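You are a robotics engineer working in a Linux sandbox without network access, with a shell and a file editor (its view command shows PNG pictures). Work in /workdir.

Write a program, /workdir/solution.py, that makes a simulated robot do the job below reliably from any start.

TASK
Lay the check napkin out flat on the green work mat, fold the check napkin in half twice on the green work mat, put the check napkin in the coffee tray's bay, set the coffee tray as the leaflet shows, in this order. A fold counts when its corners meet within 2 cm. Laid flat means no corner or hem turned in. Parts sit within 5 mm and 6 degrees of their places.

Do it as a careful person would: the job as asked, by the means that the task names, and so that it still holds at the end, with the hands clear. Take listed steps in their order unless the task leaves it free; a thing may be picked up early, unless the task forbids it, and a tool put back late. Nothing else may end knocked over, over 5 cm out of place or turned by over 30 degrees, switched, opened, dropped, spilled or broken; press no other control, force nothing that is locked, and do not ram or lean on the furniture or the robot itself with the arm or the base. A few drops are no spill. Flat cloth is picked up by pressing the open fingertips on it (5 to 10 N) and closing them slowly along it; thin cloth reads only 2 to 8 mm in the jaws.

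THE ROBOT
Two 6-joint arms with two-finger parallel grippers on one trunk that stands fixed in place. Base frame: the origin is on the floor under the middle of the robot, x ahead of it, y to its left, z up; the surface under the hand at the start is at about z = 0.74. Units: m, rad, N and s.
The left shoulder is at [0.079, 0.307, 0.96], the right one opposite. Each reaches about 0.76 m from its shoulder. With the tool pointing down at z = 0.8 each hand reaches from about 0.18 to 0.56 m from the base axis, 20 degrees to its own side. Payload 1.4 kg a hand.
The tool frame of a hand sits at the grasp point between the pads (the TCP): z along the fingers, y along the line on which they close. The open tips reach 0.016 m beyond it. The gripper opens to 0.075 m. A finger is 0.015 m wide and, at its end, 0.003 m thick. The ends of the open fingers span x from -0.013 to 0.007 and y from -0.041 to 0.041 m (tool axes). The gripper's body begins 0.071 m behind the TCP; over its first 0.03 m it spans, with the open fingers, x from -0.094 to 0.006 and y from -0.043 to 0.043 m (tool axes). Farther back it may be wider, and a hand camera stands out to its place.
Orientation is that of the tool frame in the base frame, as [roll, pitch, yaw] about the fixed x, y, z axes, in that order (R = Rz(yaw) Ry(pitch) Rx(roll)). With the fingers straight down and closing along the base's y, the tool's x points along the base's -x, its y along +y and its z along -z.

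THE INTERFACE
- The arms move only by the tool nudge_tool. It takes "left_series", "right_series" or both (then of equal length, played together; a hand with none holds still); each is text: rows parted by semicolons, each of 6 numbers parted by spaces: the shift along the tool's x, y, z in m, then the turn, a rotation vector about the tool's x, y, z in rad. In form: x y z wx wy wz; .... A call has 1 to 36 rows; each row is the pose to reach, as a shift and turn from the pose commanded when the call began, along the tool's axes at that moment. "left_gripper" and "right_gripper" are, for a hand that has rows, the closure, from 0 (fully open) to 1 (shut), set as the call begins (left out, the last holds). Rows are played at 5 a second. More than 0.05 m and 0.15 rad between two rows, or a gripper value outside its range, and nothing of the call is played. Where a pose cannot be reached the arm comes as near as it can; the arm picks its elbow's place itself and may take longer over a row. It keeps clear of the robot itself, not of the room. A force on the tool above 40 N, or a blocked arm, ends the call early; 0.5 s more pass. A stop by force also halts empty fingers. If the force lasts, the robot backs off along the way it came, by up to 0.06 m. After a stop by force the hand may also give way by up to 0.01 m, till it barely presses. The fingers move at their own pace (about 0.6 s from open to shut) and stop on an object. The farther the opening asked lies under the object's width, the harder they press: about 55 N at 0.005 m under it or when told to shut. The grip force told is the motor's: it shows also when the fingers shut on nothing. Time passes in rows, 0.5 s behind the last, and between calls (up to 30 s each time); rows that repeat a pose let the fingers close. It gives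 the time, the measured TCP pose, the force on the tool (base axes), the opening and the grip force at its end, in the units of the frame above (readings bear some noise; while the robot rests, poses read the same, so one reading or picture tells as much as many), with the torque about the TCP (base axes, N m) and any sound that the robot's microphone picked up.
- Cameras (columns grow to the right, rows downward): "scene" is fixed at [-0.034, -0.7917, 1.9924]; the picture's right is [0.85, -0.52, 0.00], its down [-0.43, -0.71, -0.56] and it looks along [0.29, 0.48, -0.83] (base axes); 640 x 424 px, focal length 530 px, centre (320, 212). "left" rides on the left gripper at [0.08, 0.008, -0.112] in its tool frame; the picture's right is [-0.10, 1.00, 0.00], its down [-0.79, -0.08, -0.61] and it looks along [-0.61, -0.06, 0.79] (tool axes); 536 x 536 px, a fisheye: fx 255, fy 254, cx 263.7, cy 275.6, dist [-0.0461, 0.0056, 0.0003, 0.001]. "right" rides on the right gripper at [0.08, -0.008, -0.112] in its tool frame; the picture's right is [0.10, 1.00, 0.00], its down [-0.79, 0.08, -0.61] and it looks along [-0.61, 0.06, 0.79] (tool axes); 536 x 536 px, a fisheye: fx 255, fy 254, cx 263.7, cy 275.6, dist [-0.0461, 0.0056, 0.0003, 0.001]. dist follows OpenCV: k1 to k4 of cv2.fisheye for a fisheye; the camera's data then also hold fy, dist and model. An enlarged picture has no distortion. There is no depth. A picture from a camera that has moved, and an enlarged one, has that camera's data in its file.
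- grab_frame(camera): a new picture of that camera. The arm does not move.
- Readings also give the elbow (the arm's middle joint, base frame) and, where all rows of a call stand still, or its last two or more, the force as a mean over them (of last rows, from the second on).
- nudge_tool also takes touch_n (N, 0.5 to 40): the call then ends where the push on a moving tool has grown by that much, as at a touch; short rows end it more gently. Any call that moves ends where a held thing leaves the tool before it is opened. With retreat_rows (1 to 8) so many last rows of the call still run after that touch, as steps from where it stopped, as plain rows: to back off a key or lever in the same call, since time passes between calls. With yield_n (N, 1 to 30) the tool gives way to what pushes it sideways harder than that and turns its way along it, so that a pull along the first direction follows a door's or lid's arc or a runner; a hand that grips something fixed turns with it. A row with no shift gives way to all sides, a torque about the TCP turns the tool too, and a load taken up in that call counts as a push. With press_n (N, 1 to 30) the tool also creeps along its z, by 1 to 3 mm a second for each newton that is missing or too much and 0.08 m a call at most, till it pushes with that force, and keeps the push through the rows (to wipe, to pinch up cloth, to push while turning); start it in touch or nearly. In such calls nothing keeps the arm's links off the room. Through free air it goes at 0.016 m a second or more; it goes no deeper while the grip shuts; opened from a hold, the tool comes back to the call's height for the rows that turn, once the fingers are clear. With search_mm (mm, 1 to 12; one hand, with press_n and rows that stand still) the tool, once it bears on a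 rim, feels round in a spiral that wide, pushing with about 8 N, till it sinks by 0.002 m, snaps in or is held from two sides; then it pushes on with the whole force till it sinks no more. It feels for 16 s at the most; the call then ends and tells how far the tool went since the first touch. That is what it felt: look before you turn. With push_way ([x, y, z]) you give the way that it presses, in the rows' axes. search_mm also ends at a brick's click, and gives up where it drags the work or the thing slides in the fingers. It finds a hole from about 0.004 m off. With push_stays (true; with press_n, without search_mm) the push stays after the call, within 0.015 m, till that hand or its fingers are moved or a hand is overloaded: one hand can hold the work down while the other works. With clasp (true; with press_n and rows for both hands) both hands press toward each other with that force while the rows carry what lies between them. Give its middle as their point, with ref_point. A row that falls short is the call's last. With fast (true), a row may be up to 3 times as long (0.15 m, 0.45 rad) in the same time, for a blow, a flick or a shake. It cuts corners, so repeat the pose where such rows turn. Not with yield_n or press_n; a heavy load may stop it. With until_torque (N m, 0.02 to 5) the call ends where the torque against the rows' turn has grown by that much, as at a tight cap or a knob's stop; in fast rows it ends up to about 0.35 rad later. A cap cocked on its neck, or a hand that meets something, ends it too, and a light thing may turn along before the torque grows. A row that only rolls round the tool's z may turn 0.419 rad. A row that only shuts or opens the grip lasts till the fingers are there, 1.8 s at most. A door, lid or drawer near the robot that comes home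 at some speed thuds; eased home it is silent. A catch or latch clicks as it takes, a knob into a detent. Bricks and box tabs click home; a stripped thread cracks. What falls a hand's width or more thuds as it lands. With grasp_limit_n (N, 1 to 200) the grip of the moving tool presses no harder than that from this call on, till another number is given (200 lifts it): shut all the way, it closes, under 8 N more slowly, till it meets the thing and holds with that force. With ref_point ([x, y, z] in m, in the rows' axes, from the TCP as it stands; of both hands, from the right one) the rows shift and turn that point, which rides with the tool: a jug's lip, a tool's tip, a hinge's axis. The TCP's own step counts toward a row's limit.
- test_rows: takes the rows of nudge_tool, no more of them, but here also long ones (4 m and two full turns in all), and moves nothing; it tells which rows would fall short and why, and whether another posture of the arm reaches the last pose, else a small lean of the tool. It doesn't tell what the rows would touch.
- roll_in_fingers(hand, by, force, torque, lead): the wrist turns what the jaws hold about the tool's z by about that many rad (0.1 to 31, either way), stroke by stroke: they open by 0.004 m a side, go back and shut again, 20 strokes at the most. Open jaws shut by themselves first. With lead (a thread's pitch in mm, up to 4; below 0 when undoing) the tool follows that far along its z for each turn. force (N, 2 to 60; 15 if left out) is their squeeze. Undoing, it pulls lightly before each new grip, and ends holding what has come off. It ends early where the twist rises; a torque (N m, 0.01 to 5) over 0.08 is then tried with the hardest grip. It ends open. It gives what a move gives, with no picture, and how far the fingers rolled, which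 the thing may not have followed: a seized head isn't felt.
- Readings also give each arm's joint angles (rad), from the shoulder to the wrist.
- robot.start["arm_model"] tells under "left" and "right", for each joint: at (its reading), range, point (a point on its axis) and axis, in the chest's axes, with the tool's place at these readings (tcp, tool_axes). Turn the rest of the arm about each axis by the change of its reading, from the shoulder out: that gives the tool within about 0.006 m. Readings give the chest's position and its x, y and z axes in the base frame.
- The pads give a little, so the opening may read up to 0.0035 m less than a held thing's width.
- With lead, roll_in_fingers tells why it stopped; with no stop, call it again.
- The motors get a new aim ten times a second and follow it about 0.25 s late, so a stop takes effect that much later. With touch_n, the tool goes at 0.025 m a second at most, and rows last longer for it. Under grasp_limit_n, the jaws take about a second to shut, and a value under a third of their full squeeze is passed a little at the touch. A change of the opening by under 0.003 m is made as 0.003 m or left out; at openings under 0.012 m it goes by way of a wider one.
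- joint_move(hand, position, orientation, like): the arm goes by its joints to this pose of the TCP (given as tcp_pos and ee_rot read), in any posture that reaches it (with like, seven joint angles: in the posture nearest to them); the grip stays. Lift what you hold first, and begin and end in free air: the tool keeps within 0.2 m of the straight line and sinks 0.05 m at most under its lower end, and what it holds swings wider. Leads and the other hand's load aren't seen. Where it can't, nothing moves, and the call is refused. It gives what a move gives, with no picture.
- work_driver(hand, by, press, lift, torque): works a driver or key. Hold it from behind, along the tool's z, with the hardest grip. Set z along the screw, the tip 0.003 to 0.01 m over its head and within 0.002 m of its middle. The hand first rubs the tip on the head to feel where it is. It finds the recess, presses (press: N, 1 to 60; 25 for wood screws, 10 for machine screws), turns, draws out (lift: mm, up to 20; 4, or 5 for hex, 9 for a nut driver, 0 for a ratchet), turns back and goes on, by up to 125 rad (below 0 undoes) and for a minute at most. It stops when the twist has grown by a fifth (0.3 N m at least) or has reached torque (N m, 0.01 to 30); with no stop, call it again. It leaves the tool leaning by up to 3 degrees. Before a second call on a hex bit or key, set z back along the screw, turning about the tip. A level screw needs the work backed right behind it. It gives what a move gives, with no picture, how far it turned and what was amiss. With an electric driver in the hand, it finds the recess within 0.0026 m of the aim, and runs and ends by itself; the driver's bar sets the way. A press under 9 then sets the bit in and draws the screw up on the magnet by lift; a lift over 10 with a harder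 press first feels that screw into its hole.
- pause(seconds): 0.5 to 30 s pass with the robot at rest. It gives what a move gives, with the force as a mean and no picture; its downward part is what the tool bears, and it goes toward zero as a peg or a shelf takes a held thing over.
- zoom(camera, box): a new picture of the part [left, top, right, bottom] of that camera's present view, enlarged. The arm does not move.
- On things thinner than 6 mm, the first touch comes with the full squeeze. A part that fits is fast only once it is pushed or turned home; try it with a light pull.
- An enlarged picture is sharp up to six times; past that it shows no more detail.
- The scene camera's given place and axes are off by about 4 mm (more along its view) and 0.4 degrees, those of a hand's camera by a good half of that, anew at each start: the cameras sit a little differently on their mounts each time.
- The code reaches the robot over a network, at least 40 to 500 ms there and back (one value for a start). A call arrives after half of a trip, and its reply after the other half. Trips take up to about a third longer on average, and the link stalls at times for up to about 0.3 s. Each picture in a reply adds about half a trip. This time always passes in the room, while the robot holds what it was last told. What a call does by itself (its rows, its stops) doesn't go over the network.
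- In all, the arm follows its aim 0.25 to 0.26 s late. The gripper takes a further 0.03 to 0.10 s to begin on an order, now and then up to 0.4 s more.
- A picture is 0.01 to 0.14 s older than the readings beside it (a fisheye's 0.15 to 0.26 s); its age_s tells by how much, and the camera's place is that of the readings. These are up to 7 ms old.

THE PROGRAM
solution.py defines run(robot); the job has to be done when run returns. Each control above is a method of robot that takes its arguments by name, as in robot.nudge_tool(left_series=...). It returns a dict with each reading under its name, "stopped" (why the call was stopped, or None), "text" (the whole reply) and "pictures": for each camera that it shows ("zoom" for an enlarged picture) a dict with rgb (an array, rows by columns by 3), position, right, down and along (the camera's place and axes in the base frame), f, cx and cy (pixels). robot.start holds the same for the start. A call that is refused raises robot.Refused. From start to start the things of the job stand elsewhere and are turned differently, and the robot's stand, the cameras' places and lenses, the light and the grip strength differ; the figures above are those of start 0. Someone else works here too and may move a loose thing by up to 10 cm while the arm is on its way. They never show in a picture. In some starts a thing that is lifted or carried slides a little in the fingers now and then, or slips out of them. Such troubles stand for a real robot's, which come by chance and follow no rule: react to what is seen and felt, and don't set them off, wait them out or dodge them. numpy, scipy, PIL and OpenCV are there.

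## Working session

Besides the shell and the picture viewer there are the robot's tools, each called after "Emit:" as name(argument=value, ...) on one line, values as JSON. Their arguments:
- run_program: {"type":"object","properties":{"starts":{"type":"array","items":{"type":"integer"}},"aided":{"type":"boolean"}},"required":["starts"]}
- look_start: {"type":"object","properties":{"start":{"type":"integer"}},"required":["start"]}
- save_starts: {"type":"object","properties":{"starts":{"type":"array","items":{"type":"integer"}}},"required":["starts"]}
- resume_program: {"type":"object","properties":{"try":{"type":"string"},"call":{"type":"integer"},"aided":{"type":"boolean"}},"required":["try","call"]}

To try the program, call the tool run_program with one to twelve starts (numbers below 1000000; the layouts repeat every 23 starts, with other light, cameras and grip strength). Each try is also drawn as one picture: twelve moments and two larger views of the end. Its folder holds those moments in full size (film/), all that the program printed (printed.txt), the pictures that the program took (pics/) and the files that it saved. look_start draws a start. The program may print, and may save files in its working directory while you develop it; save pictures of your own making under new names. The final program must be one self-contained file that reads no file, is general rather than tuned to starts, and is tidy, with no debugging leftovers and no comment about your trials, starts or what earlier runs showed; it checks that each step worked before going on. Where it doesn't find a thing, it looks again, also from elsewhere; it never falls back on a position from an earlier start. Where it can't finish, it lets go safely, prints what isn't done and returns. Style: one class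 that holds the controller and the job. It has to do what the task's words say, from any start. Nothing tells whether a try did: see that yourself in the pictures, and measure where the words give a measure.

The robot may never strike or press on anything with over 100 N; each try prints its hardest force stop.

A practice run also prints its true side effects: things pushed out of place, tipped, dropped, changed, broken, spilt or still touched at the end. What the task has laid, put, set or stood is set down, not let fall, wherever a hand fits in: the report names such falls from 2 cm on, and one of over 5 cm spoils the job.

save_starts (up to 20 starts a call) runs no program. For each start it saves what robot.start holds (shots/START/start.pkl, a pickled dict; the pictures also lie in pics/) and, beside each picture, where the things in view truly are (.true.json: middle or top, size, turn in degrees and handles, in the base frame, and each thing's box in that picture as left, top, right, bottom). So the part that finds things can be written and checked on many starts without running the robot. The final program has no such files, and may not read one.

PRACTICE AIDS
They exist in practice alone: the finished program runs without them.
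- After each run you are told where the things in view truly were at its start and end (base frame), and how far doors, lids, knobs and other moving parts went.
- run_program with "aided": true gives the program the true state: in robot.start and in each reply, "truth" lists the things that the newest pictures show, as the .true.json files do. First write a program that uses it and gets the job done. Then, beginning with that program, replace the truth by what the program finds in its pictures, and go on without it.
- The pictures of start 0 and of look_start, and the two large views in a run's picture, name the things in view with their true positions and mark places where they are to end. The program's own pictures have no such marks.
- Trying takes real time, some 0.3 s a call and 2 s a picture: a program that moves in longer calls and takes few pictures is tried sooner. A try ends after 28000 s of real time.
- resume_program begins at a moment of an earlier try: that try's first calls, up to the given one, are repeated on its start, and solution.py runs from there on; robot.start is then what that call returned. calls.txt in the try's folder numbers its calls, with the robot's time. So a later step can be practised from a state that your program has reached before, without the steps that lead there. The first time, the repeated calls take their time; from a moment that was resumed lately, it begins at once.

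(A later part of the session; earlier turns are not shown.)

```bash
cd /workdir && cat src/dev.py ex.py e.py && cat lr.sh res.sh mk.sh snaps.py big.py
```

```text
import pickle, time
np.set_printoptions(precision=4,suppress=True,linewidth=170)
A=np.array
class Tap:
    def __init__(s,robot,job): s.r=robot; s.job=job; s.start=robot.start; s.Refused=getattr(robot,'Refused',Exception); s.n=0
    def __getattr__(s,name):
        def f(**k):
            r=getattr(s.r,name)(**k); s.n+=1
            if r.get('truth') is not None: s.job.truth=r['truth']
            return r
        return f
class Dev(CoffeeJob):
    def __init__(s,robot):
        s.logf=open('log.txt','w'); s.t0=time.time(); s.truth=robot.start.get('truth'); s.nv=0
        CoffeeJob.__init__(s,Tap(robot,s))
    def pr(s,*a): print(*a,file=s.logf,flush=True)
    def play(s,series,opening=None,**o):
        import sys
        f=sys._getframe(1); names=[]
        while f and len(names)<3:
            if f.f_code.co_name not in('move','travel','<lambda>'): names.append(f.f_code.co_name)
            f=f.f_back
        try: CoffeeJob.play(s,series,opening,**o)
        except Trouble as e:
            s.pr('TROUBLE',e,[(k,v) for k,v in s.reply.items() if 'out of reach' in k]); raise
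        finally:
            for h in series:
                p,R=s.pose(h)
                s.pr(' ','<'.join(names[:2]),'c%d'%s.robot.n,'t',s.reply['clock'],int(time.time()-s.t0),h[0],p.round(3),'err',((p-s.goal[h][0])*1000).round(0),'F',s.reply[h+'_contact_force'],'w',s.width(h),s.reply[h+'_grip_force'])
    def look(s,camera):
        v=CoffeeJob.look(s,camera); s.nv+=1
        import sys
        d={k:x for k,x in v.items() if k!='rgb'}; d['truth']=s.truth; d['by']=sys._getframe(1).f_code.co_name; d['png']=cv2.imencode('.png',v['rgb'])[1]; d['widths']={h:s.width(h) for h in HANDS}; d['poses']={h:s.pose(h) for h in HANDS}
        pickle.dump(d,open('view%03d.pkl'%s.nv,'wb')); s.pr('  view',s.nv,camera,d['by'])
        return v
    def sight_tray(s,view,guess=None):
        t=time.process_time(); r=CoffeeJob.sight_tray(s,view,guess)
        s.pr('SIGHT',view['camera'],None if r is None else s.tray.round(4),len(s.trays),[np.r_[np.degrees(s.arms[h]['error'][:6]),1000*s.arms[h]['error'][6:]].round(1).tolist() for h in HANDS],'cpu %.1f'%(time.process_time()-t)); return r
    def thing(s,n):
        t=s.truth['things'] if isinstance(s.truth,dict) else s.truth
        return [x for x in t if x['name']==n][0]
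    def nap(s,tag=''):
        n=[x for x in (s.truth['things'] if isinstance(s.truth,dict) else s.truth or []) if x['name']=='check napkin']
        if not n: return np.zeros((0,3))
        n=n[0]; s.pr('NAP',tag,n['own_corners'],n['lies_open'],n['top_z']); return np.array(n['own_corners'])

    def save(s,tag):
        d={k:v for k,v in s.__dict__.items() if k not in('robot','logf','reply','t0')}; d['calls']=s.robot.n
        pickle.dump(d,open('state_%s.pkl'%tag,'wb')); s.pr('SAVED',tag,'call',s.robot.n,'clock',s.reply['clock'])
    def top(s,hand,place,tag='',z=1.04,back=0.12,turn=0):
        s.travel({hand:s.viewpoint(hand,A(place),z,back,turn)},hold=1); v=s.look(hand)
        im=from_above(v,grid(place,0.27,0.001),TABLE+0.002)[::-1,::-1,::-1].astype(np.uint8).copy()
        C=s.nap(tag)
        for i,c in enumerate(C): cv2.putText(im,str(i),(int(270-(c[1]-place[1])*1000)-4,int(270-(c[0]-place[0])*1000)+4),0,0.45,(255,0,0),1)
        cv2.imwrite('top%03d_%s.png'%(s.nv,tag),im); return C
    P={}
    def snap(s,tag):
        for h in s.P.get('snap',()):
            im=s.robot.grab_frame(camera=h)['pictures'][h]['rgb']; s.ns=getattr(s,'ns',0)+1
            cv2.imwrite('snap%03d_%s_%s.png'%(s.ns,h[0],tag),im[110:340,130:400,::-1])
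    def find_napkin(s):
        n=CoffeeJob.find_napkin(s); C=s.nap('look')
        im=cv2.resize(np.ascontiguousarray(n['rgb'][::-1,::-1,::-1]).astype(np.uint8),None,fx=1.5,fy=1.5); top=n['places'][-1,-1]
        px=lambda p:tuple(int(x) for x in np.rint(((top-A(p)[:2])[::-1]/CELL+.5)*1.5-.5))
        for i,c in enumerate(C): cv2.putText(im,str(i),px(c+A([-.005,.005,0])),0,0.45,(255,0,0),1)
        s.im=im; s.top_=top; s.imname='top%03d.png'%s.nv; cv2.imwrite(s.imname,im); s.save('v%d'%s.nv); return n
    def pinch(s,napkin,grips,*a,**k):
        px=lambda p:tuple(int(x) for x in np.rint(((s.top_-A(p)[:2])[::-1]/CELL+.5)*1.5-.5))
        for p,h,*l in grips.values():
            for sg in(1,-1): cv2.line(s.im,px(p+sg*.02*way(h+90)-.006*way(h)),px(p+sg*.02*way(h+90)+.01*way(h)),(0,0,0),2)
        cv2.imwrite(s.imname,s.im); return CoffeeJob.pinch(s,napkin,grips,*a,**k)
def resumed(robot,path):
    s=Dev.__new__(Dev); s.__dict__.update(pickle.load(open(path,'rb'))); s.logf=open('log.txt','w'); s.t0=time.time()
    s.robot=Tap(robot,s); s.robot.n=s.calls; s.reply=robot.start; s.__dict__.setdefault('tried',[])
    if 'home' not in s.arms['left']:
        for h,arm in s.arms.items(): arm['error']=np.zeros(12); arm['home']=inverse(arm,[0.35,0.3*SIDE[h],0.9],pointing(0))[0]
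        s.calibrate(); s.calibrate(); s.mounts={h:(A([0.0804,0.0079*SIDE[h],-0.128]),None) for h in HANDS}
    return s
def variant():
    import glob
    return max(int(f.split('/')[-1][:3]) for f in glob.glob('/workdir/runs/*'))
def lay4(j,tag):
    n=[x for x in (j.truth['things'] if isinstance(j.truth,dict) else j.truth or []) if x['name']=='check napkin']
    if not n: return
    C=A(n[0]['own_corners']); D=length(C[:,None]-C)[np.triu_indices(4,1)]
    j.pr('L',tag,'open',n[0]['lies_open'],'y',(1000*(C[:,1]-C[1,1])).round().astype(int).tolist(),'x',(1000*(C[:,0]-C[1,0])).round().astype(int).tolist(),'z',(1000*(C[:,2]-TABLE)).round().astype(int).tolist(),'D',np.sort(1000*D).round().astype(int).tolist(),'top %d'%(1000*(n[0]['top_z']-TABLE)),'hz %d'%(1000*(j.pose('right')[0][2]-TABLE)),'t',j.reply['clock'])
Dev.lay4=lay4
def lay_out(j):
    low=placed(j.crockery,CROCKERY_HALF*A([[1,-1],[-1,-1]]))[:,1].min()
    j.work=A([max(j.mat_edge+0.035,0.28),min(0.0,low-0.25)]); j.napkin_at=j.work+[0.16,0]
    x=max(j.mat_edge+0.03,0.305); j.fold_at=A([x,min(j.work[1],np.sqrt(.512**2-(x+.066)**2)-.415)])
def begin(robot):
    j=Dev(robot); j.survey(); lay_out(j)
    j.slide_tray(A([j.work[0]+0.205,min(j.work[1]-0.42,j.fold_at[1]-.39),0.])); return j
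def dist(j,tag):
    C=j.nap(); j.pr('DIST',tag,sorted(int(round(1000*length(C[a]-C[b]))) for a in range(4) for b in range(a)))
def rel(j,tag):
    C=j.nap(); j.pr('REL',tag,(1000*(C-C.mean(0))).round().astype(int).tolist()); dist(j,tag)
def run(robot):
    j=resumed(robot,'/workdir/runs/065_start6/state_v12.pkl'); j.P={'steps':6}
    j.withdraw()
    j.do_napkin(); j.top('right',placed(j.tray,[BAY,0]),'bay'); j.lay4('bay'); j.save('bay')
#!/bin/bash
for d in $(for r in "$@"; do ls -d runs/${r}*; done); do echo == $d; grep -h "^L \|^TROUBLE\|SAVED [a-uw-z]\|^FAILED\|^SLANT\|^END\|^ATTEMPT${X:+\|$X}" $d/log.txt | cut -c1-${W:-170}; tail -n 2 $d/printed.txt | cut -c1-200; done
#!/bin/bash
for r in "$@"; do echo "== $r"; grep -hv '^  ' runs/${r}_*/log.txt | grep -v '^SAVED\|^NAP  ' | cut -c1-200; tail -n 3 runs/${r}_*/printed.txt | cut -c1-200; done
#!/bin/bash
# usage: mk.sh experiment.py
cat src/?_*.py | sed '/^def run(robot)/,$d' > solution.py; cat src/dev.py $1 >> solution.py; python3 -m py_compile solution.py
import cv2,glob,sys
from mont import mont
fs=[f for d in sys.argv[2:] for p in('snap','top') for f in sorted(glob.glob(glob.glob(f'runs/{d}*')[0]+f'/{p}*.png'))]
sz=cv2.imread(fs[0]).shape[1::-1] if "snap" in fs[0] else (270,230)
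import os; K=float(os.environ.get("K",.8))
def ld(f):
    im=cv2.imread(f); return cv2.resize(im[70:-70,45:-45],sz,interpolation=cv2.INTER_AREA) if '/top' in f else im
mont([cv2.resize(ld(f),None,fx=K,fy=K,interpolation=cv2.INTER_AREA) for f in fs],int(sys.argv[1]),"v/a.png",1,[f[5:8]+f.split('/')[-1][4:-4] for f in fs])
from lib import *
import sys,os
ims=[];names=[]; H=float(os.environ.get('H',.2)); cell=2*H/int(os.environ.get('S',420))
for a in sys.argv[2:]:
    r,n=a.split(':'); v=loadview(glob.glob(f'runs/{r}')[0]+'/view%03d.pkl'%int(n)); t=thing(v['truth'],'check napkin'); c=A(t['centre'][:2])
    im=bgr(from_above(v,grid(c,H,cell),TABLE+0.002)); m=len(im)//2
    for i,p in enumerate(t['own_corners']):
        q=(int(m-(p[1]-c[1])/cell),int(m-(p[0]-c[0])/cell)); cv2.circle(im,q,2,(255,0,0),-1); cv2.putText(im,'%d z%d'%(i,(p[2]-.74)*1000),(q[0]+3,q[1]+(12*i-15 if t['lies_open']<.6 else 0)),0,.4,(255,0,0),1)
    ims.append(im[:2*m-1,:2*m-1]); names.append(a+' %.2f top%d'%(t['lies_open'],(t['top_z']-.74)*1000))
mont(ims,int(sys.argv[1]),'v/a.png',1,names)
```

```bash
cd /workdir && cat src/b_geom.py src/c_tray.py src/d_napkin.py
```

```text
# ---------------------------------------------------------------- geometry

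def rotation(vector):
    return Rotation.from_rotvec(vector).as_matrix()


def rotation_vector(matrix):
    return Rotation.from_matrix(matrix).as_rotvec()


def about_z(degrees):
    return rotation(np.multiply.outer(np.radians(degrees), UP))


def length(vector):
    return np.linalg.norm(vector, axis=-1)


def unit(vector):
    return vector / (length(vector)[..., None] + 1e-12)


def way(degrees):
    """The level unit vector with this heading."""
    return np.stack([np.cos(np.radians(degrees)), np.sin(np.radians(degrees))], -1)


def heading_of(vector):
    return np.degrees(np.arctan2(vector[..., 1], vector[..., 0]))


def wrap(degrees):
    return (degrees + 180) % 360 - 180


def at_height(place, z):
    place = np.asarray(place, float)[..., :2]
    return np.concatenate([place, np.zeros_like(place[..., :1]) + np.asarray(z)[..., None]], -1)


def placed(pose, points):
    """Points of a thing's own frame in the base frame, for its pose (x, y, heading)."""
    return pose[:2] + np.asarray(points, float)[..., :2] @ about_z(pose[2])[:2, :2].T


def unplaced(pose, points):
    """Points of the base frame in a thing's own frame."""
    return (np.asarray(points, float)[..., :2] - pose[:2]) @ about_z(pose[2])[:2, :2]


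def pointing(heading, lean=0.0, tilt=0.0):
    """Tool axes: fingers down and closing across the heading; the tips lean ahead and tilt left."""
    return (about_z(heading) @ rotation([np.radians(tilt), 0, 0]) @ rotation([0, -np.radians(lean), 0])
            @ np.diag([-1.0, 1.0, -1.0]))


def standing(place, z, heading, lean=0.0, tilt=0.0):
    """The pose in which the lowest edge of the fingertips stands z above the table at a place."""
    axes = pointing(heading, lean, tilt)
    return at_height(place, TABLE + z) - 0.005 * min(1, lean / 10) * axes[:, 0], axes


def forward(arm, joints):
    """TCP, tool axes, joint points and joint axes as the motors read them, for rows of angles."""
    turn = np.tile(np.eye(3), (len(joints), 1, 1))
    shift = np.zeros((len(joints), 3))
    points, axes = [], []
    for axis, point, angle in zip(arm["axis"], arm["point"], (joints - arm["at"]).T):
        points.append(turn @ point + shift)
        axes.append(turn @ axis)
        step = rotation(angle[:, None] * axis)
        shift = shift + np.einsum("nij,nj->ni", turn, point - step @ point)
        turn = turn @ step
    return turn @ arm["tcp"] + shift, turn @ arm["axes"], np.stack(points, 1), np.stack(axes, 1)


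def true_pose(arm, joints, error):
    """Fingertips, tool axes and Jacobian, given the joints' offsets and the arm's shift."""
    tcp, axes, points, joint_axes = forward(arm, joints + error[:6])
    tip = tcp + TIP * axes[:, :, 2]
    return tip + error[6:9], axes, np.concatenate([np.cross(joint_axes, tip[:, None] - points), joint_axes], 2)


def inverse(arm, tips, axes):
    """Joint angles for rows of poses, and which of them the arm reaches with room to spare."""
    tips, axes = np.reshape(tips, (-1, 3)), np.reshape(axes, (-1, 3, 3))
    bearing = heading_of(tips - arm["point"][0])
    joints = np.tile([0, 0.5, 1.5, 0.8, 1.57, 0], (len(tips), 1))
    joints[:, 0] = np.radians(bearing) * arm["axis"][0, 2]
    roll = np.radians(wrap(heading_of(axes[:, :, 1]) - 90 - bearing))
    joints[:, 5] = -np.clip(roll, -2, 2) * np.sign(arm["axis"][5] @ arm["axes"][:, 2])
    weight = np.array([1, 1, 1, 0.2, 0.2, 0.2])
    for _ in range(14):
        tip, now, jacobian = true_pose(arm, joints, arm["error"])
        miss = np.c_[tips - tip, rotation_vector(axes @ now.transpose(0, 2, 1))] * weight
        if length(miss).max() < 3e-5:
            break
        jacobian = jacobian * weight
        normal = jacobian @ jacobian.transpose(0, 2, 1) + 1e-5 * np.eye(6)
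        step = np.linalg.solve(normal, jacobian @ miss[..., None])[..., 0]
        step *= np.minimum(1, 0.5 / (np.abs(step).max(1, keepdims=True) + 1e-9))
        joints = np.clip(joints + step, arm["low"], arm["high"])
    return joints, length(miss) < 4e-4


def leaning_inverse(arm, tips, axes):
    """As inverse, but the tool leans away from the shoulder as far as each pose needs."""
    joints, reached = inverse(arm, tips, axes)
    short = np.flatnonzero(~reached)
    if len(short):
        angles = np.radians(np.arange(3, 76, 3))
        across = unit(np.cross(tips[short] - arm["point"][0], UP))
        leans = rotation((across[:, None] * angles[:, None]).reshape(-1, 3))
        found, good = inverse(arm, np.repeat(tips[short], len(angles), 0),
                              leans @ np.repeat(axes[short], len(angles), 0))
        good = good.reshape(len(short), -1)
        joints[short] = found.reshape(len(short), -1, 6)[np.arange(len(short)), good.argmax(1)]
        reached[short] = good.any(1)
    return joints, reached


# ---------------------------------------------------------------- pictures

def project(view, points):
    """Pixels (column, row) of points; far outside the picture where the lens can't see them."""
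    local = (np.asarray(points, float) - view["position"]) @ view["axes"].T
    radius = np.hypot(local[..., 0], local[..., 1]) + 1e-12
    angle = np.arctan2(radius, local[..., 2])
    if "dist" in view:
        spread = angle * np.polyval(np.r_[view["dist"][::-1], 1], angle ** 2)
        spread = np.where(spread < 0.98 * len(view["rgb"]) / 2 / view["f"], spread, 50)
    else:
        spread = np.tan(np.minimum(angle, 1.5))
    focal = np.array([view["f"], view.get("fy", view["f"])])
    return local[..., :2] * (spread / radius)[..., None] * focal + [view["cx"], view["cy"]]


def sample(image, pixels):
    return map_coordinates(image, np.moveaxis(pixels, -1, 0)[::-1], order=1)


def shifted(view, change, pivot):
    """The view with its camera turned about the pivot by change[:3] and moved by change[3:]."""
    turn = rotation(change[:3])
    return {**view, "axes": view["axes"] @ turn.T,
            "position": pivot + turn @ (view["position"] - pivot) + change[3:]}


def grid(middle, half, cell):
    """Level places round a middle; x grows with the row and y with the column."""
    xs, ys = (np.arange(-round(h / cell), round(h / cell) + 1) * cell for h in np.ones(2) * half)
    return np.stack(np.meshgrid(xs + middle[0], ys + middle[1], indexing="ij"), -1)


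def from_above(view, places, z):
    """The colours that the view shows at a grid of places on one level; black where unseen."""
    pixels = project(view, at_height(places, z)).astype(np.float32)
    return cv2.remap(view["rgb"], pixels, None, cv2.INTER_LINEAR).astype(np.float32)


def tints(rgb):
    """Red and blue against green, as logarithms: they change little with the light's strength."""
    logs = np.log(rgb.astype(np.float32) + 8)
    return logs[..., 0] - logs[..., 1], logs[..., 2] - logs[..., 1]


def best_match(image, places, pattern, half, headings, margin):
    """Score and pose (x, y, heading) at which a pattern, a function of own places, fits best."""
    cell = places[1, 0, 0] - places[0, 0, 0]
    inside = ((places > places[0, 0] + margin) & (places < places[-1, -1] - margin)).all(-1)
    own = grid((0, 0), half, cell)
    best = (-1.0, None)
    for heading in headings:
        value = pattern(own @ about_z(heading)[:2, :2])
        known = ~np.isnan(value)
        value = np.where(known, value - np.nanmean(value), 0).astype(np.float32)
        mask = known.astype(np.float32)
        total, squares, overlap = (cv2.filter2D(a, -1, b, borderType=cv2.BORDER_CONSTANT) for a, b
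                                   in ((image, mask), (image ** 2, mask), (image, value)))
        spread = np.maximum(squares - total ** 2 / mask.sum(), 0.01 * mask.sum() * image.var())
        score = inside * overlap / np.sqrt(spread * (value ** 2).sum() + 1e-9)
        peak = np.unravel_index(score.argmax(), score.shape)
        if score[peak] > best[0]:
            best = (score[peak], np.r_[places[peak], heading])
    return best


def edge_profiles(image, view, points, outward, reach):
    """Each outline point's pixel, the picture's direction across it, and the values that way."""
    pixels = project(view, points)
    along = project(view, points + 1e-3 * np.cross(outward, UP)) - pixels
    across = unit(along[:, ::-1] * [1, -1])
    across *= np.sign(((project(view, points + 1e-3 * outward) - pixels) * across).sum(1))[:, None]
    offsets = np.arange(-reach, reach + 0.01, 0.25)
    return pixels, across, offsets, sample(image, pixels[:, None] + offsets[:, None] * across[:, None])


# ---------------------------------------------------------------- finding the trays and the mat

def cork_pattern(own):
    """One on the cork and zero in its holes and round it, with the cork's middle as origin."""
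    near, far, half = CORK_SPAN
    x, y = own[..., 0] + (near + far) / 2, own[..., 1]
    beyond = np.maximum(np.maximum(near - x, x - far), np.abs(y) - half)
    value = beyond < 0
    for hole_x, hole_y, radius in HOLES.values():
        value &= np.hypot(x - hole_x, y - hole_y) > 0.9 * radius
    return np.where(beyond < 0.016, value, np.nan)


def cork_outline():
    """Points on the holes' rims and on the cork's free edge, and the way off the cork at each."""
    ring = way(np.arange(0, 360, 12))
    points = [np.array(hole[:2]) + hole[2] * ring for hole in HOLES.values()]
    across = np.arange(-0.105, 0.106, 0.0075)
    points.append(np.c_[np.full_like(across, CORK_SPAN[0]), across])
    return np.vstack(points), np.vstack([-ring] * len(HOLES) + [np.tile([-1, 0], (len(across), 1))])


def corkness(rgb):
    return np.clip(rgb[..., 0] - 0.6 * rgb[..., 2], 0, None)


def search_cork(view, middle, half, headings):
    """Score and rough pose of the coffee tray near a place."""
    places = grid(middle, np.asarray(half) + 0.15, 0.005)
    image = corkness(from_above(view, places, CORK_TOP))
    score, pose = best_match(image, places, cork_pattern, 0.175, headings, margin=0.15)
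    return score, np.r_[placed(pose, [-np.mean(CORK_SPAN[:2]), 0]), pose[2]]


def fit_cork(view, tray, pivot, leeway):
    """The camera's change that lays the cork's outline on its edges, its covariance, the share
    of the outline that was found, and the median miss in pixels."""
    own, outward = cork_outline()
    points = at_height(placed(tray, own), CORK_TOP)
    outward = at_height(outward, 0.0) @ about_z(tray[2]).T
    image = corkness(view["rgb"])
    scale = view["f"] / length(points.mean(0) - view["position"])
    leeway = np.r_[leeway, 0.5]     # the last unknown: how many pixels the bright cork blooms
    change = np.zeros(7)
    for reach in (0.009, 0.006, 0.004, 0.002, 0.001):
        pixels, across, offsets, values = edge_profiles(
            image, shifted(view, change[:6], pivot), points, outward, max(reach * scale, 1.5) + 1.5)
        level = np.percentile(values[:, 0], 80)
        fall = values[:, :-4] - values[:, 4:]
        edge = (fall[:, 1:-1] >= fall[:, :-2]) & (fall[:, 1:-1] > fall[:, 2:])
        edge &= (fall[:, 1:-1] > 0.06 * level) & (values[:, :-6] > 0.65 * level)
        seen = edge.any(1)
        if seen.mean() < 0.15:
            return change[:6], np.eye(6), 0.0, np.inf
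        edges = (pixels + offsets[3:-3][edge.argmax(1)][:, None] * across)[seen]

        def misses(change):
            off = project(shifted(view, change[:6], pivot), points[seen]) - edges
            return np.r_[(off * across[seen]).sum(1) + change[6], change / leeway]

        fit = least_squares(misses, change, loss="cauchy", f_scale=0.7, x_scale=leeway, max_nfev=15)
        change = fit.x
    miss = np.abs(fit.fun[:-7])
    covariance = np.linalg.inv(fit.jac.T @ fit.jac)[:6, :6]
    return change[:6], covariance, (miss < 0.8).sum() / len(seen), np.median(miss)


def greenness(rgb):
    red, blue = tints(rgb)
    return np.clip(np.minimum(-(red + blue) / 2, -2 * red), 0, 0.2)


def crockery_pattern(own):
    beyond = (np.abs(own) - CROCKERY_HALF).max(-1)
    return np.where(beyond < 0.025, beyond > 0, np.nan)


def survey_mat(views, tray):
    """The x of the mat's near edge, and the crockery tray's pose and score."""
    places = grid((0.5, 0.15), (0.45, 0.65), 0.005)
    green = np.max([greenness(from_above(view, places, TABLE + 0.003)) for view in views], 0)
    profile = np.percentile(green[:, np.abs(places[0, :, 1] - 0.05) < 0.4], 80, axis=1)
    near = places[(np.convolve(profile > 0.5 * profile.max(), np.ones(4))[3:] == 4).argmax(), 0, 0] - 0.0025
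    on_mat = (places[..., 0] > near) & (places[..., 0] < near + MAT_DEPTH) & ~within(tray, TRAY_HALF + 0.02, places)
    white = np.max([from_above(view, places, TABLE + 0.003).min(-1) for view in views], 0)
    lure = np.where(on_mat, green + 0.1 * (1 - np.minimum(white / 160, 1)), 0.15).astype(np.float32)
    score, crockery = best_match(lure, places, crockery_pattern, 0.24, np.arange(-30, 31, 3), 0.1)
    return near, crockery, score

# ---------------------------------------------------------------- finding the napkin

def disc(radius):
    size = 2 * int(round(radius / CELL)) + 1
    return cv2.getStructuringElement(cv2.MORPH_ELLIPSE, (size, size))


def grown(mask, radius):
    """The mask grown by a radius, or shrunk where that is negative."""
    change = cv2.dilate if radius > 0 else cv2.erode
    return change(mask.astype(np.uint8), disc(abs(radius))) > 0


def blurred(image, sigma):
    return cv2.GaussianBlur(image.astype(np.float32), (0, 0), sigma / CELL)


def unhidden(view, points):
    """Which points lie in the picture and clear of the camera's own gripper."""
    pixels = project(view, points)
    free = ((pixels > 0) & (pixels < np.array(view["rgb"].shape[1::-1]) - 1)).all(-1)
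    if "hand" in view:
        tip, axes = view["hand"]
        eye = (view["position"] - tip) @ axes
        rays = (points - view["position"]) @ axes
        x, y, _ = np.moveaxis(eye + rays * (-eye[2] / np.maximum(rays[..., 2:], 1e-3)), -1, 0)
        beside = np.abs(y) - view["opening"] / 2
        past = 0.009 - x
        free &= (past < 0) | (beside > 0.006 + 0.7 * past) | ((beside < -0.004 - 0.1 * past) & (past < 0.1))
    return free


def cloth_mask(rgb, free):
    """The largest patch of red and white check on the green mat."""
    green = free & (greenness(rgb) > 0.06)
    if green.sum() < 500:
        return np.zeros_like(free)
    red, blue = (tint - np.median(tint[green]) for tint in tints(rgb))
    light = free * rgb[..., 0] / np.median(rgb[green, 0])
    spots = (red - blurred(np.clip(red, 0.25, 1), 0.008) > 0.1) & (red > 0.5) & (red + 2 * blue > 0.4)
    spots = grown(grown(spots & (light > 0.55), -0.002), 0.002)
    white = (light > 1.35) | (free & (rgb[..., 0] > 245))
    rough = grown(spots, 0.026) & (red > 0.12) & (white | ((light > 0.5) & (red > 0.3)))
    count, labels = cv2.connectedComponents(grown(grown(rough, -0.004), 0.004).astype(np.uint8))
    votes = np.bincount(labels[spots], minlength=count + 1)[1:]
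    if votes.max() < 40:
        return np.zeros_like(free)
    rough = binary_fill_holes(grown(grown(rough & grown(labels == 1 + votes.argmax(), 0.008), 0.004), -0.004))
    halfway = sum(change(rgb[..., 0], disc(0.008)) for change in (cv2.erode, cv2.dilate)) / 2
    mask = binary_fill_holes(grown(rough, -0.004) | (rough & (rgb[..., 0] > halfway)))
    return blurred(mask, 0.002) > 0.5


def within(pose, half, places):
    """Which places lie in a rectangle of these half sides."""
    return (np.abs(unplaced(pose, places)) < half).all(-1)


def weave_of(rgb, mask, places):
    """A complex field: its angle is four times the weave's heading, its size tells how plain
    the check is there (near one where the cloth lies flat)."""
    weight = blurred(mask, 0.016) + 1e-3
    red = tints(rgb)[0]
    red = mask * (red - blurred(mask * red, 0.016) / weight)
    headings = np.arange(0, 180, 7.5)
    phases = [2 * np.pi / CHECK * places @ way(heading) for heading in headings]
    waves = np.array([np.hypot(blurred(red * np.cos(p), 0.016), blurred(red * np.sin(p), 0.016)) for p in phases])
    pairs = waves[:12] * waves[12:]
    field = np.tensordot(np.exp(4j * np.radians(headings[:12])), pairs, 1)
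    return field / (0.55 * blurred(red ** 2, 0.016) * weight + 1e-6)


def read_napkin(view, middle, off_limits, half=0.29):
    """What a view shows of the napkin round a place, or None. Off_limits lists rectangles."""
    places = grid(middle, half, CELL)
    rgb = from_above(view, places, TABLE + 0.002)
    free = unhidden(view, at_height(places, TABLE))
    for pose, sides in off_limits:
        free &= ~within(pose, sides, places)
    mask = cloth_mask(rgb, free) & free
    contours = cv2.findContours(mask.astype(np.uint8), cv2.RETR_EXTERNAL, cv2.CHAIN_APPROX_NONE)[0]
    if mask.sum() * CELL ** 2 < 0.003:
        return None
    cells = max(contours, key=len)[:, 0, ::-1]
    free[[0, -1]] = free[:, [0, -1]] = False
    return {"places": places, "rgb": rgb, "free": free, "mask": mask, "outline": places[tuple(cells.T)],
            "cut": grown(~free, 0.004)[tuple(cells.T)], "middle": places[mask].mean(0),
            "area": mask.sum() * (CELL / NAPKIN) ** 2, "weave": weave_of(rgb, mask, places),
            "depth": cv2.distanceTransform(mask.astype(np.uint8), cv2.DIST_L2, 5) * CELL - CELL / 2}


def looked_up(napkin, name, places):
    """The values of one of the napkin's maps at places."""
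    cells = np.rint((places - napkin["places"][0, 0]) / CELL).astype(int)
    return napkin[name][tuple(np.moveaxis(np.clip(cells, 0, len(napkin["mask"]) - 1), -1, 0))]


def tips_of(napkin):
    """The outline's outer vertices, anticlockwise."""
    hull = cv2.convexHull(napkin["outline"].astype(np.float32))
    return cv2.approxPolyDP(hull, 0.007, True)[:, 0].astype(float)


def hems_of(napkin):
    """Stretches of the outline along which the cloth lies flat with its weave running that way.
    Gives the worth of each and, near its two ends, a place to pinch and the hem's heading there;
    the cloth lies to the left of that heading."""
    hems, outline = [], napkin["outline"]
    for start, end in permutations(tips_of(napkin), 2):
        span, along = length(end - start), unit(end - start)
        inward = along @ about_z(-90)[:2, :2]
        ahead, deep = (outline - start) @ along, (outline - start) @ inward
        if not 0.6 * NAPKIN < span < 1.15 * NAPKIN or deep.min() < -0.04:
            continue
        run = np.arange(0, span, CELL)
        line = start + run[:, None] * along
        depths = np.arange(-0.042, 0.04, CELL / 2)
        inset = depths[looked_up(napkin, "mask", line[:, None] + depths[:, None] * inward).argmax(1)]
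        edge = line + np.convolve(np.pad(inset, 10, "edge"), np.full(21, 1 / 21), "valid")[:, None] * inward
        headings = heading_of(np.gradient(edge, axis=0))
        weave = looked_up(napkin, "weave", edge + 0.02 * inward) * np.exp(-4j * np.radians(headings))
        fit = (weave / np.maximum(np.abs(weave), 0.6)).real - 0.04 * np.maximum(np.abs(wrap(headings - heading_of(along))) - 12, 0)
        # The sides that meet the hem tell where its corners are, even if these are turned in.
        first, last = (2 * outermost(ahead[deep < 0.045]) - outermost(ahead[deep < 0.09]) for outermost in (np.min, np.max))
        ends = [np.where((run > 0.02) & (run < span - 0.02), np.minimum(fit, 0.5) - 15 * np.abs(run - wanted), -9).argmax()
                for wanted in (min(first, 0) + STUB, max(last, span) - STUB)]
        if fit[ends].min() > 0 and ends[1] - ends[0] > 0.16 / CELL:
            worth = (run[ends[1]] - run[ends[0]]) * (fit[ends].min() + np.maximum(fit, 0).mean()) / 2
            hems.append((worth, [(edge[i] + 0.008 * inward, headings[i] + np.degrees(np.angle(weave[i])) / 4) for i in ends]))
    return sorted(hems, key=lambda hem: -hem[0])


def quadrangle(napkin):
    """The four corners (anticlockwise) where the outline's sides meet, how far the cloth falls
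    short of each, and how far the outline strays from its sides."""
    outline = napkin["outline"]
    corners = cv2.boxPoints(cv2.minAreaRect(outline.astype(np.float32))).astype(float)
    corners = corners[np.argsort(heading_of(corners - corners.mean(0)))]
    for _ in range(2):
        sides = np.roll(corners, -1, 0) - corners
        normals = unit(sides) @ about_z(90)[:2, :2]
        offsets = outline[:, None] - corners
        off, run = (offsets * normals).sum(2), (offsets * unit(sides)).sum(2)
        inner = (run > 0.02) & (run < length(sides) - 0.02) & (np.abs(off).argmin(1)[:, None] == range(4))
        if inner.sum(0).min() < 8:
            return corners, np.ones(4), 1.0
        lines = np.array([cv2.fitLine(outline[own].astype(np.float32), cv2.DIST_L1, 0, 1e-4, 1e-4)[:, 0]
                          for own in inner.T], float)
        normals = lines[:, :2] @ about_z(90)[:2, :2]
        levels = (normals * lines[:, 2:]).sum(1)
        corners = np.array([np.linalg.lstsq(normals[[i - 1, i]], levels[[i - 1, i]], rcond=None)[0] for i in range(4)])
    return corners, length(outline[:, None] - corners).min(0), np.abs(off[inner]).max()


def side_middles(napkin):
    corners = quadrangle(napkin)[0]
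    return (corners + np.roll(corners, 1, 0)) / 2


def halving_thread(napkin, heading):
    """Both ends, the right one first, of the thread that halves the napkin and runs about this
    way. It is followed by the pattern, so that skew and wrinkles don't mislead."""
    places, mask = napkin["places"], napkin["mask"]
    red = tints(napkin["rgb"])[0]
    red = mask * (red - blurred(mask * red, 0.016) / (blurred(mask, 0.016) + 1e-3))
    rate = 2 * np.pi / CHECK
    across = max(way(heading + 90 + np.arange(-8, 8.1, 0.5)),
                 key=lambda direction: abs((red * np.exp(-1j * rate * places @ direction)).sum()))
    wave = red * np.exp(-1j * rate * places @ across)
    wave = (blurred(wave.real, 0.016) + 1j * blurred(wave.imag, 0.016)) / wave.sum()
    counted = {**napkin, "count": places @ across + np.angle(wave) / rate}
    outline = napkin["outline"]
    count = looked_up(counted, "count", outline)
    aside = (outline - napkin["middle"]) @ way(heading)
    ahead = (outline - napkin["middle"]) @ across
    half = np.mean([np.median(count[(np.abs(aside) < 0.09) & (side * ahead > 0)]) for side in (-1, 1)])
    return [outline[(side * aside > 0) & (np.abs(count - half) < 0.008)].mean(0) for side in (-1, 1)]


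def shift_between(before, after, place, reach=0.04):
    """How far the cloth round a place lies shifted in a later reading, and the share that fits."""
    def marks(napkin, places):
        red = tints(looked_up(napkin, "rgb", places))[0]
        mask = looked_up(napkin, "mask", places)
        return (mask * (1 + 0.25 * np.tanh((red - np.median(red[mask])) / 0.15)) if mask.any() else mask).astype(np.float32)

    small, large = grid(place, 0.19, CELL), grid(place, 0.19 + reach, CELL)
    old, new = marks(before, small), marks(after, large)
    old_free, new_free = (looked_up(n, "free", p).astype(np.float32) for n, p in ((before, small), (after, large)))
    weight = old_free * (0.06 + np.exp(-(length(small - place) / 0.07) ** 2)).astype(np.float32)
    squares, overlap, count = (cv2.matchTemplate(a * new_free, b * weight, cv2.TM_CCORR) for a, b in
                               ((new ** 2, 1), (new, old), (1, old ** 2)))
    shifts = grid((0, 0), reach, CELL)
    fit = 2 * overlap / (squares + count + 0.02 * (weight * old ** 2).sum() + 1e-6)
    merit = fit - length(shifts) ** 2 * 10
    near = np.maximum(merit - merit.max() + 0.004, 0) * (length(shifts - shifts.reshape(-1, 2)[merit.argmax()]) < 0.005)
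    return np.tensordot(near, shifts, 2) / near.sum(), fit.flat[merit.argmax()]
```

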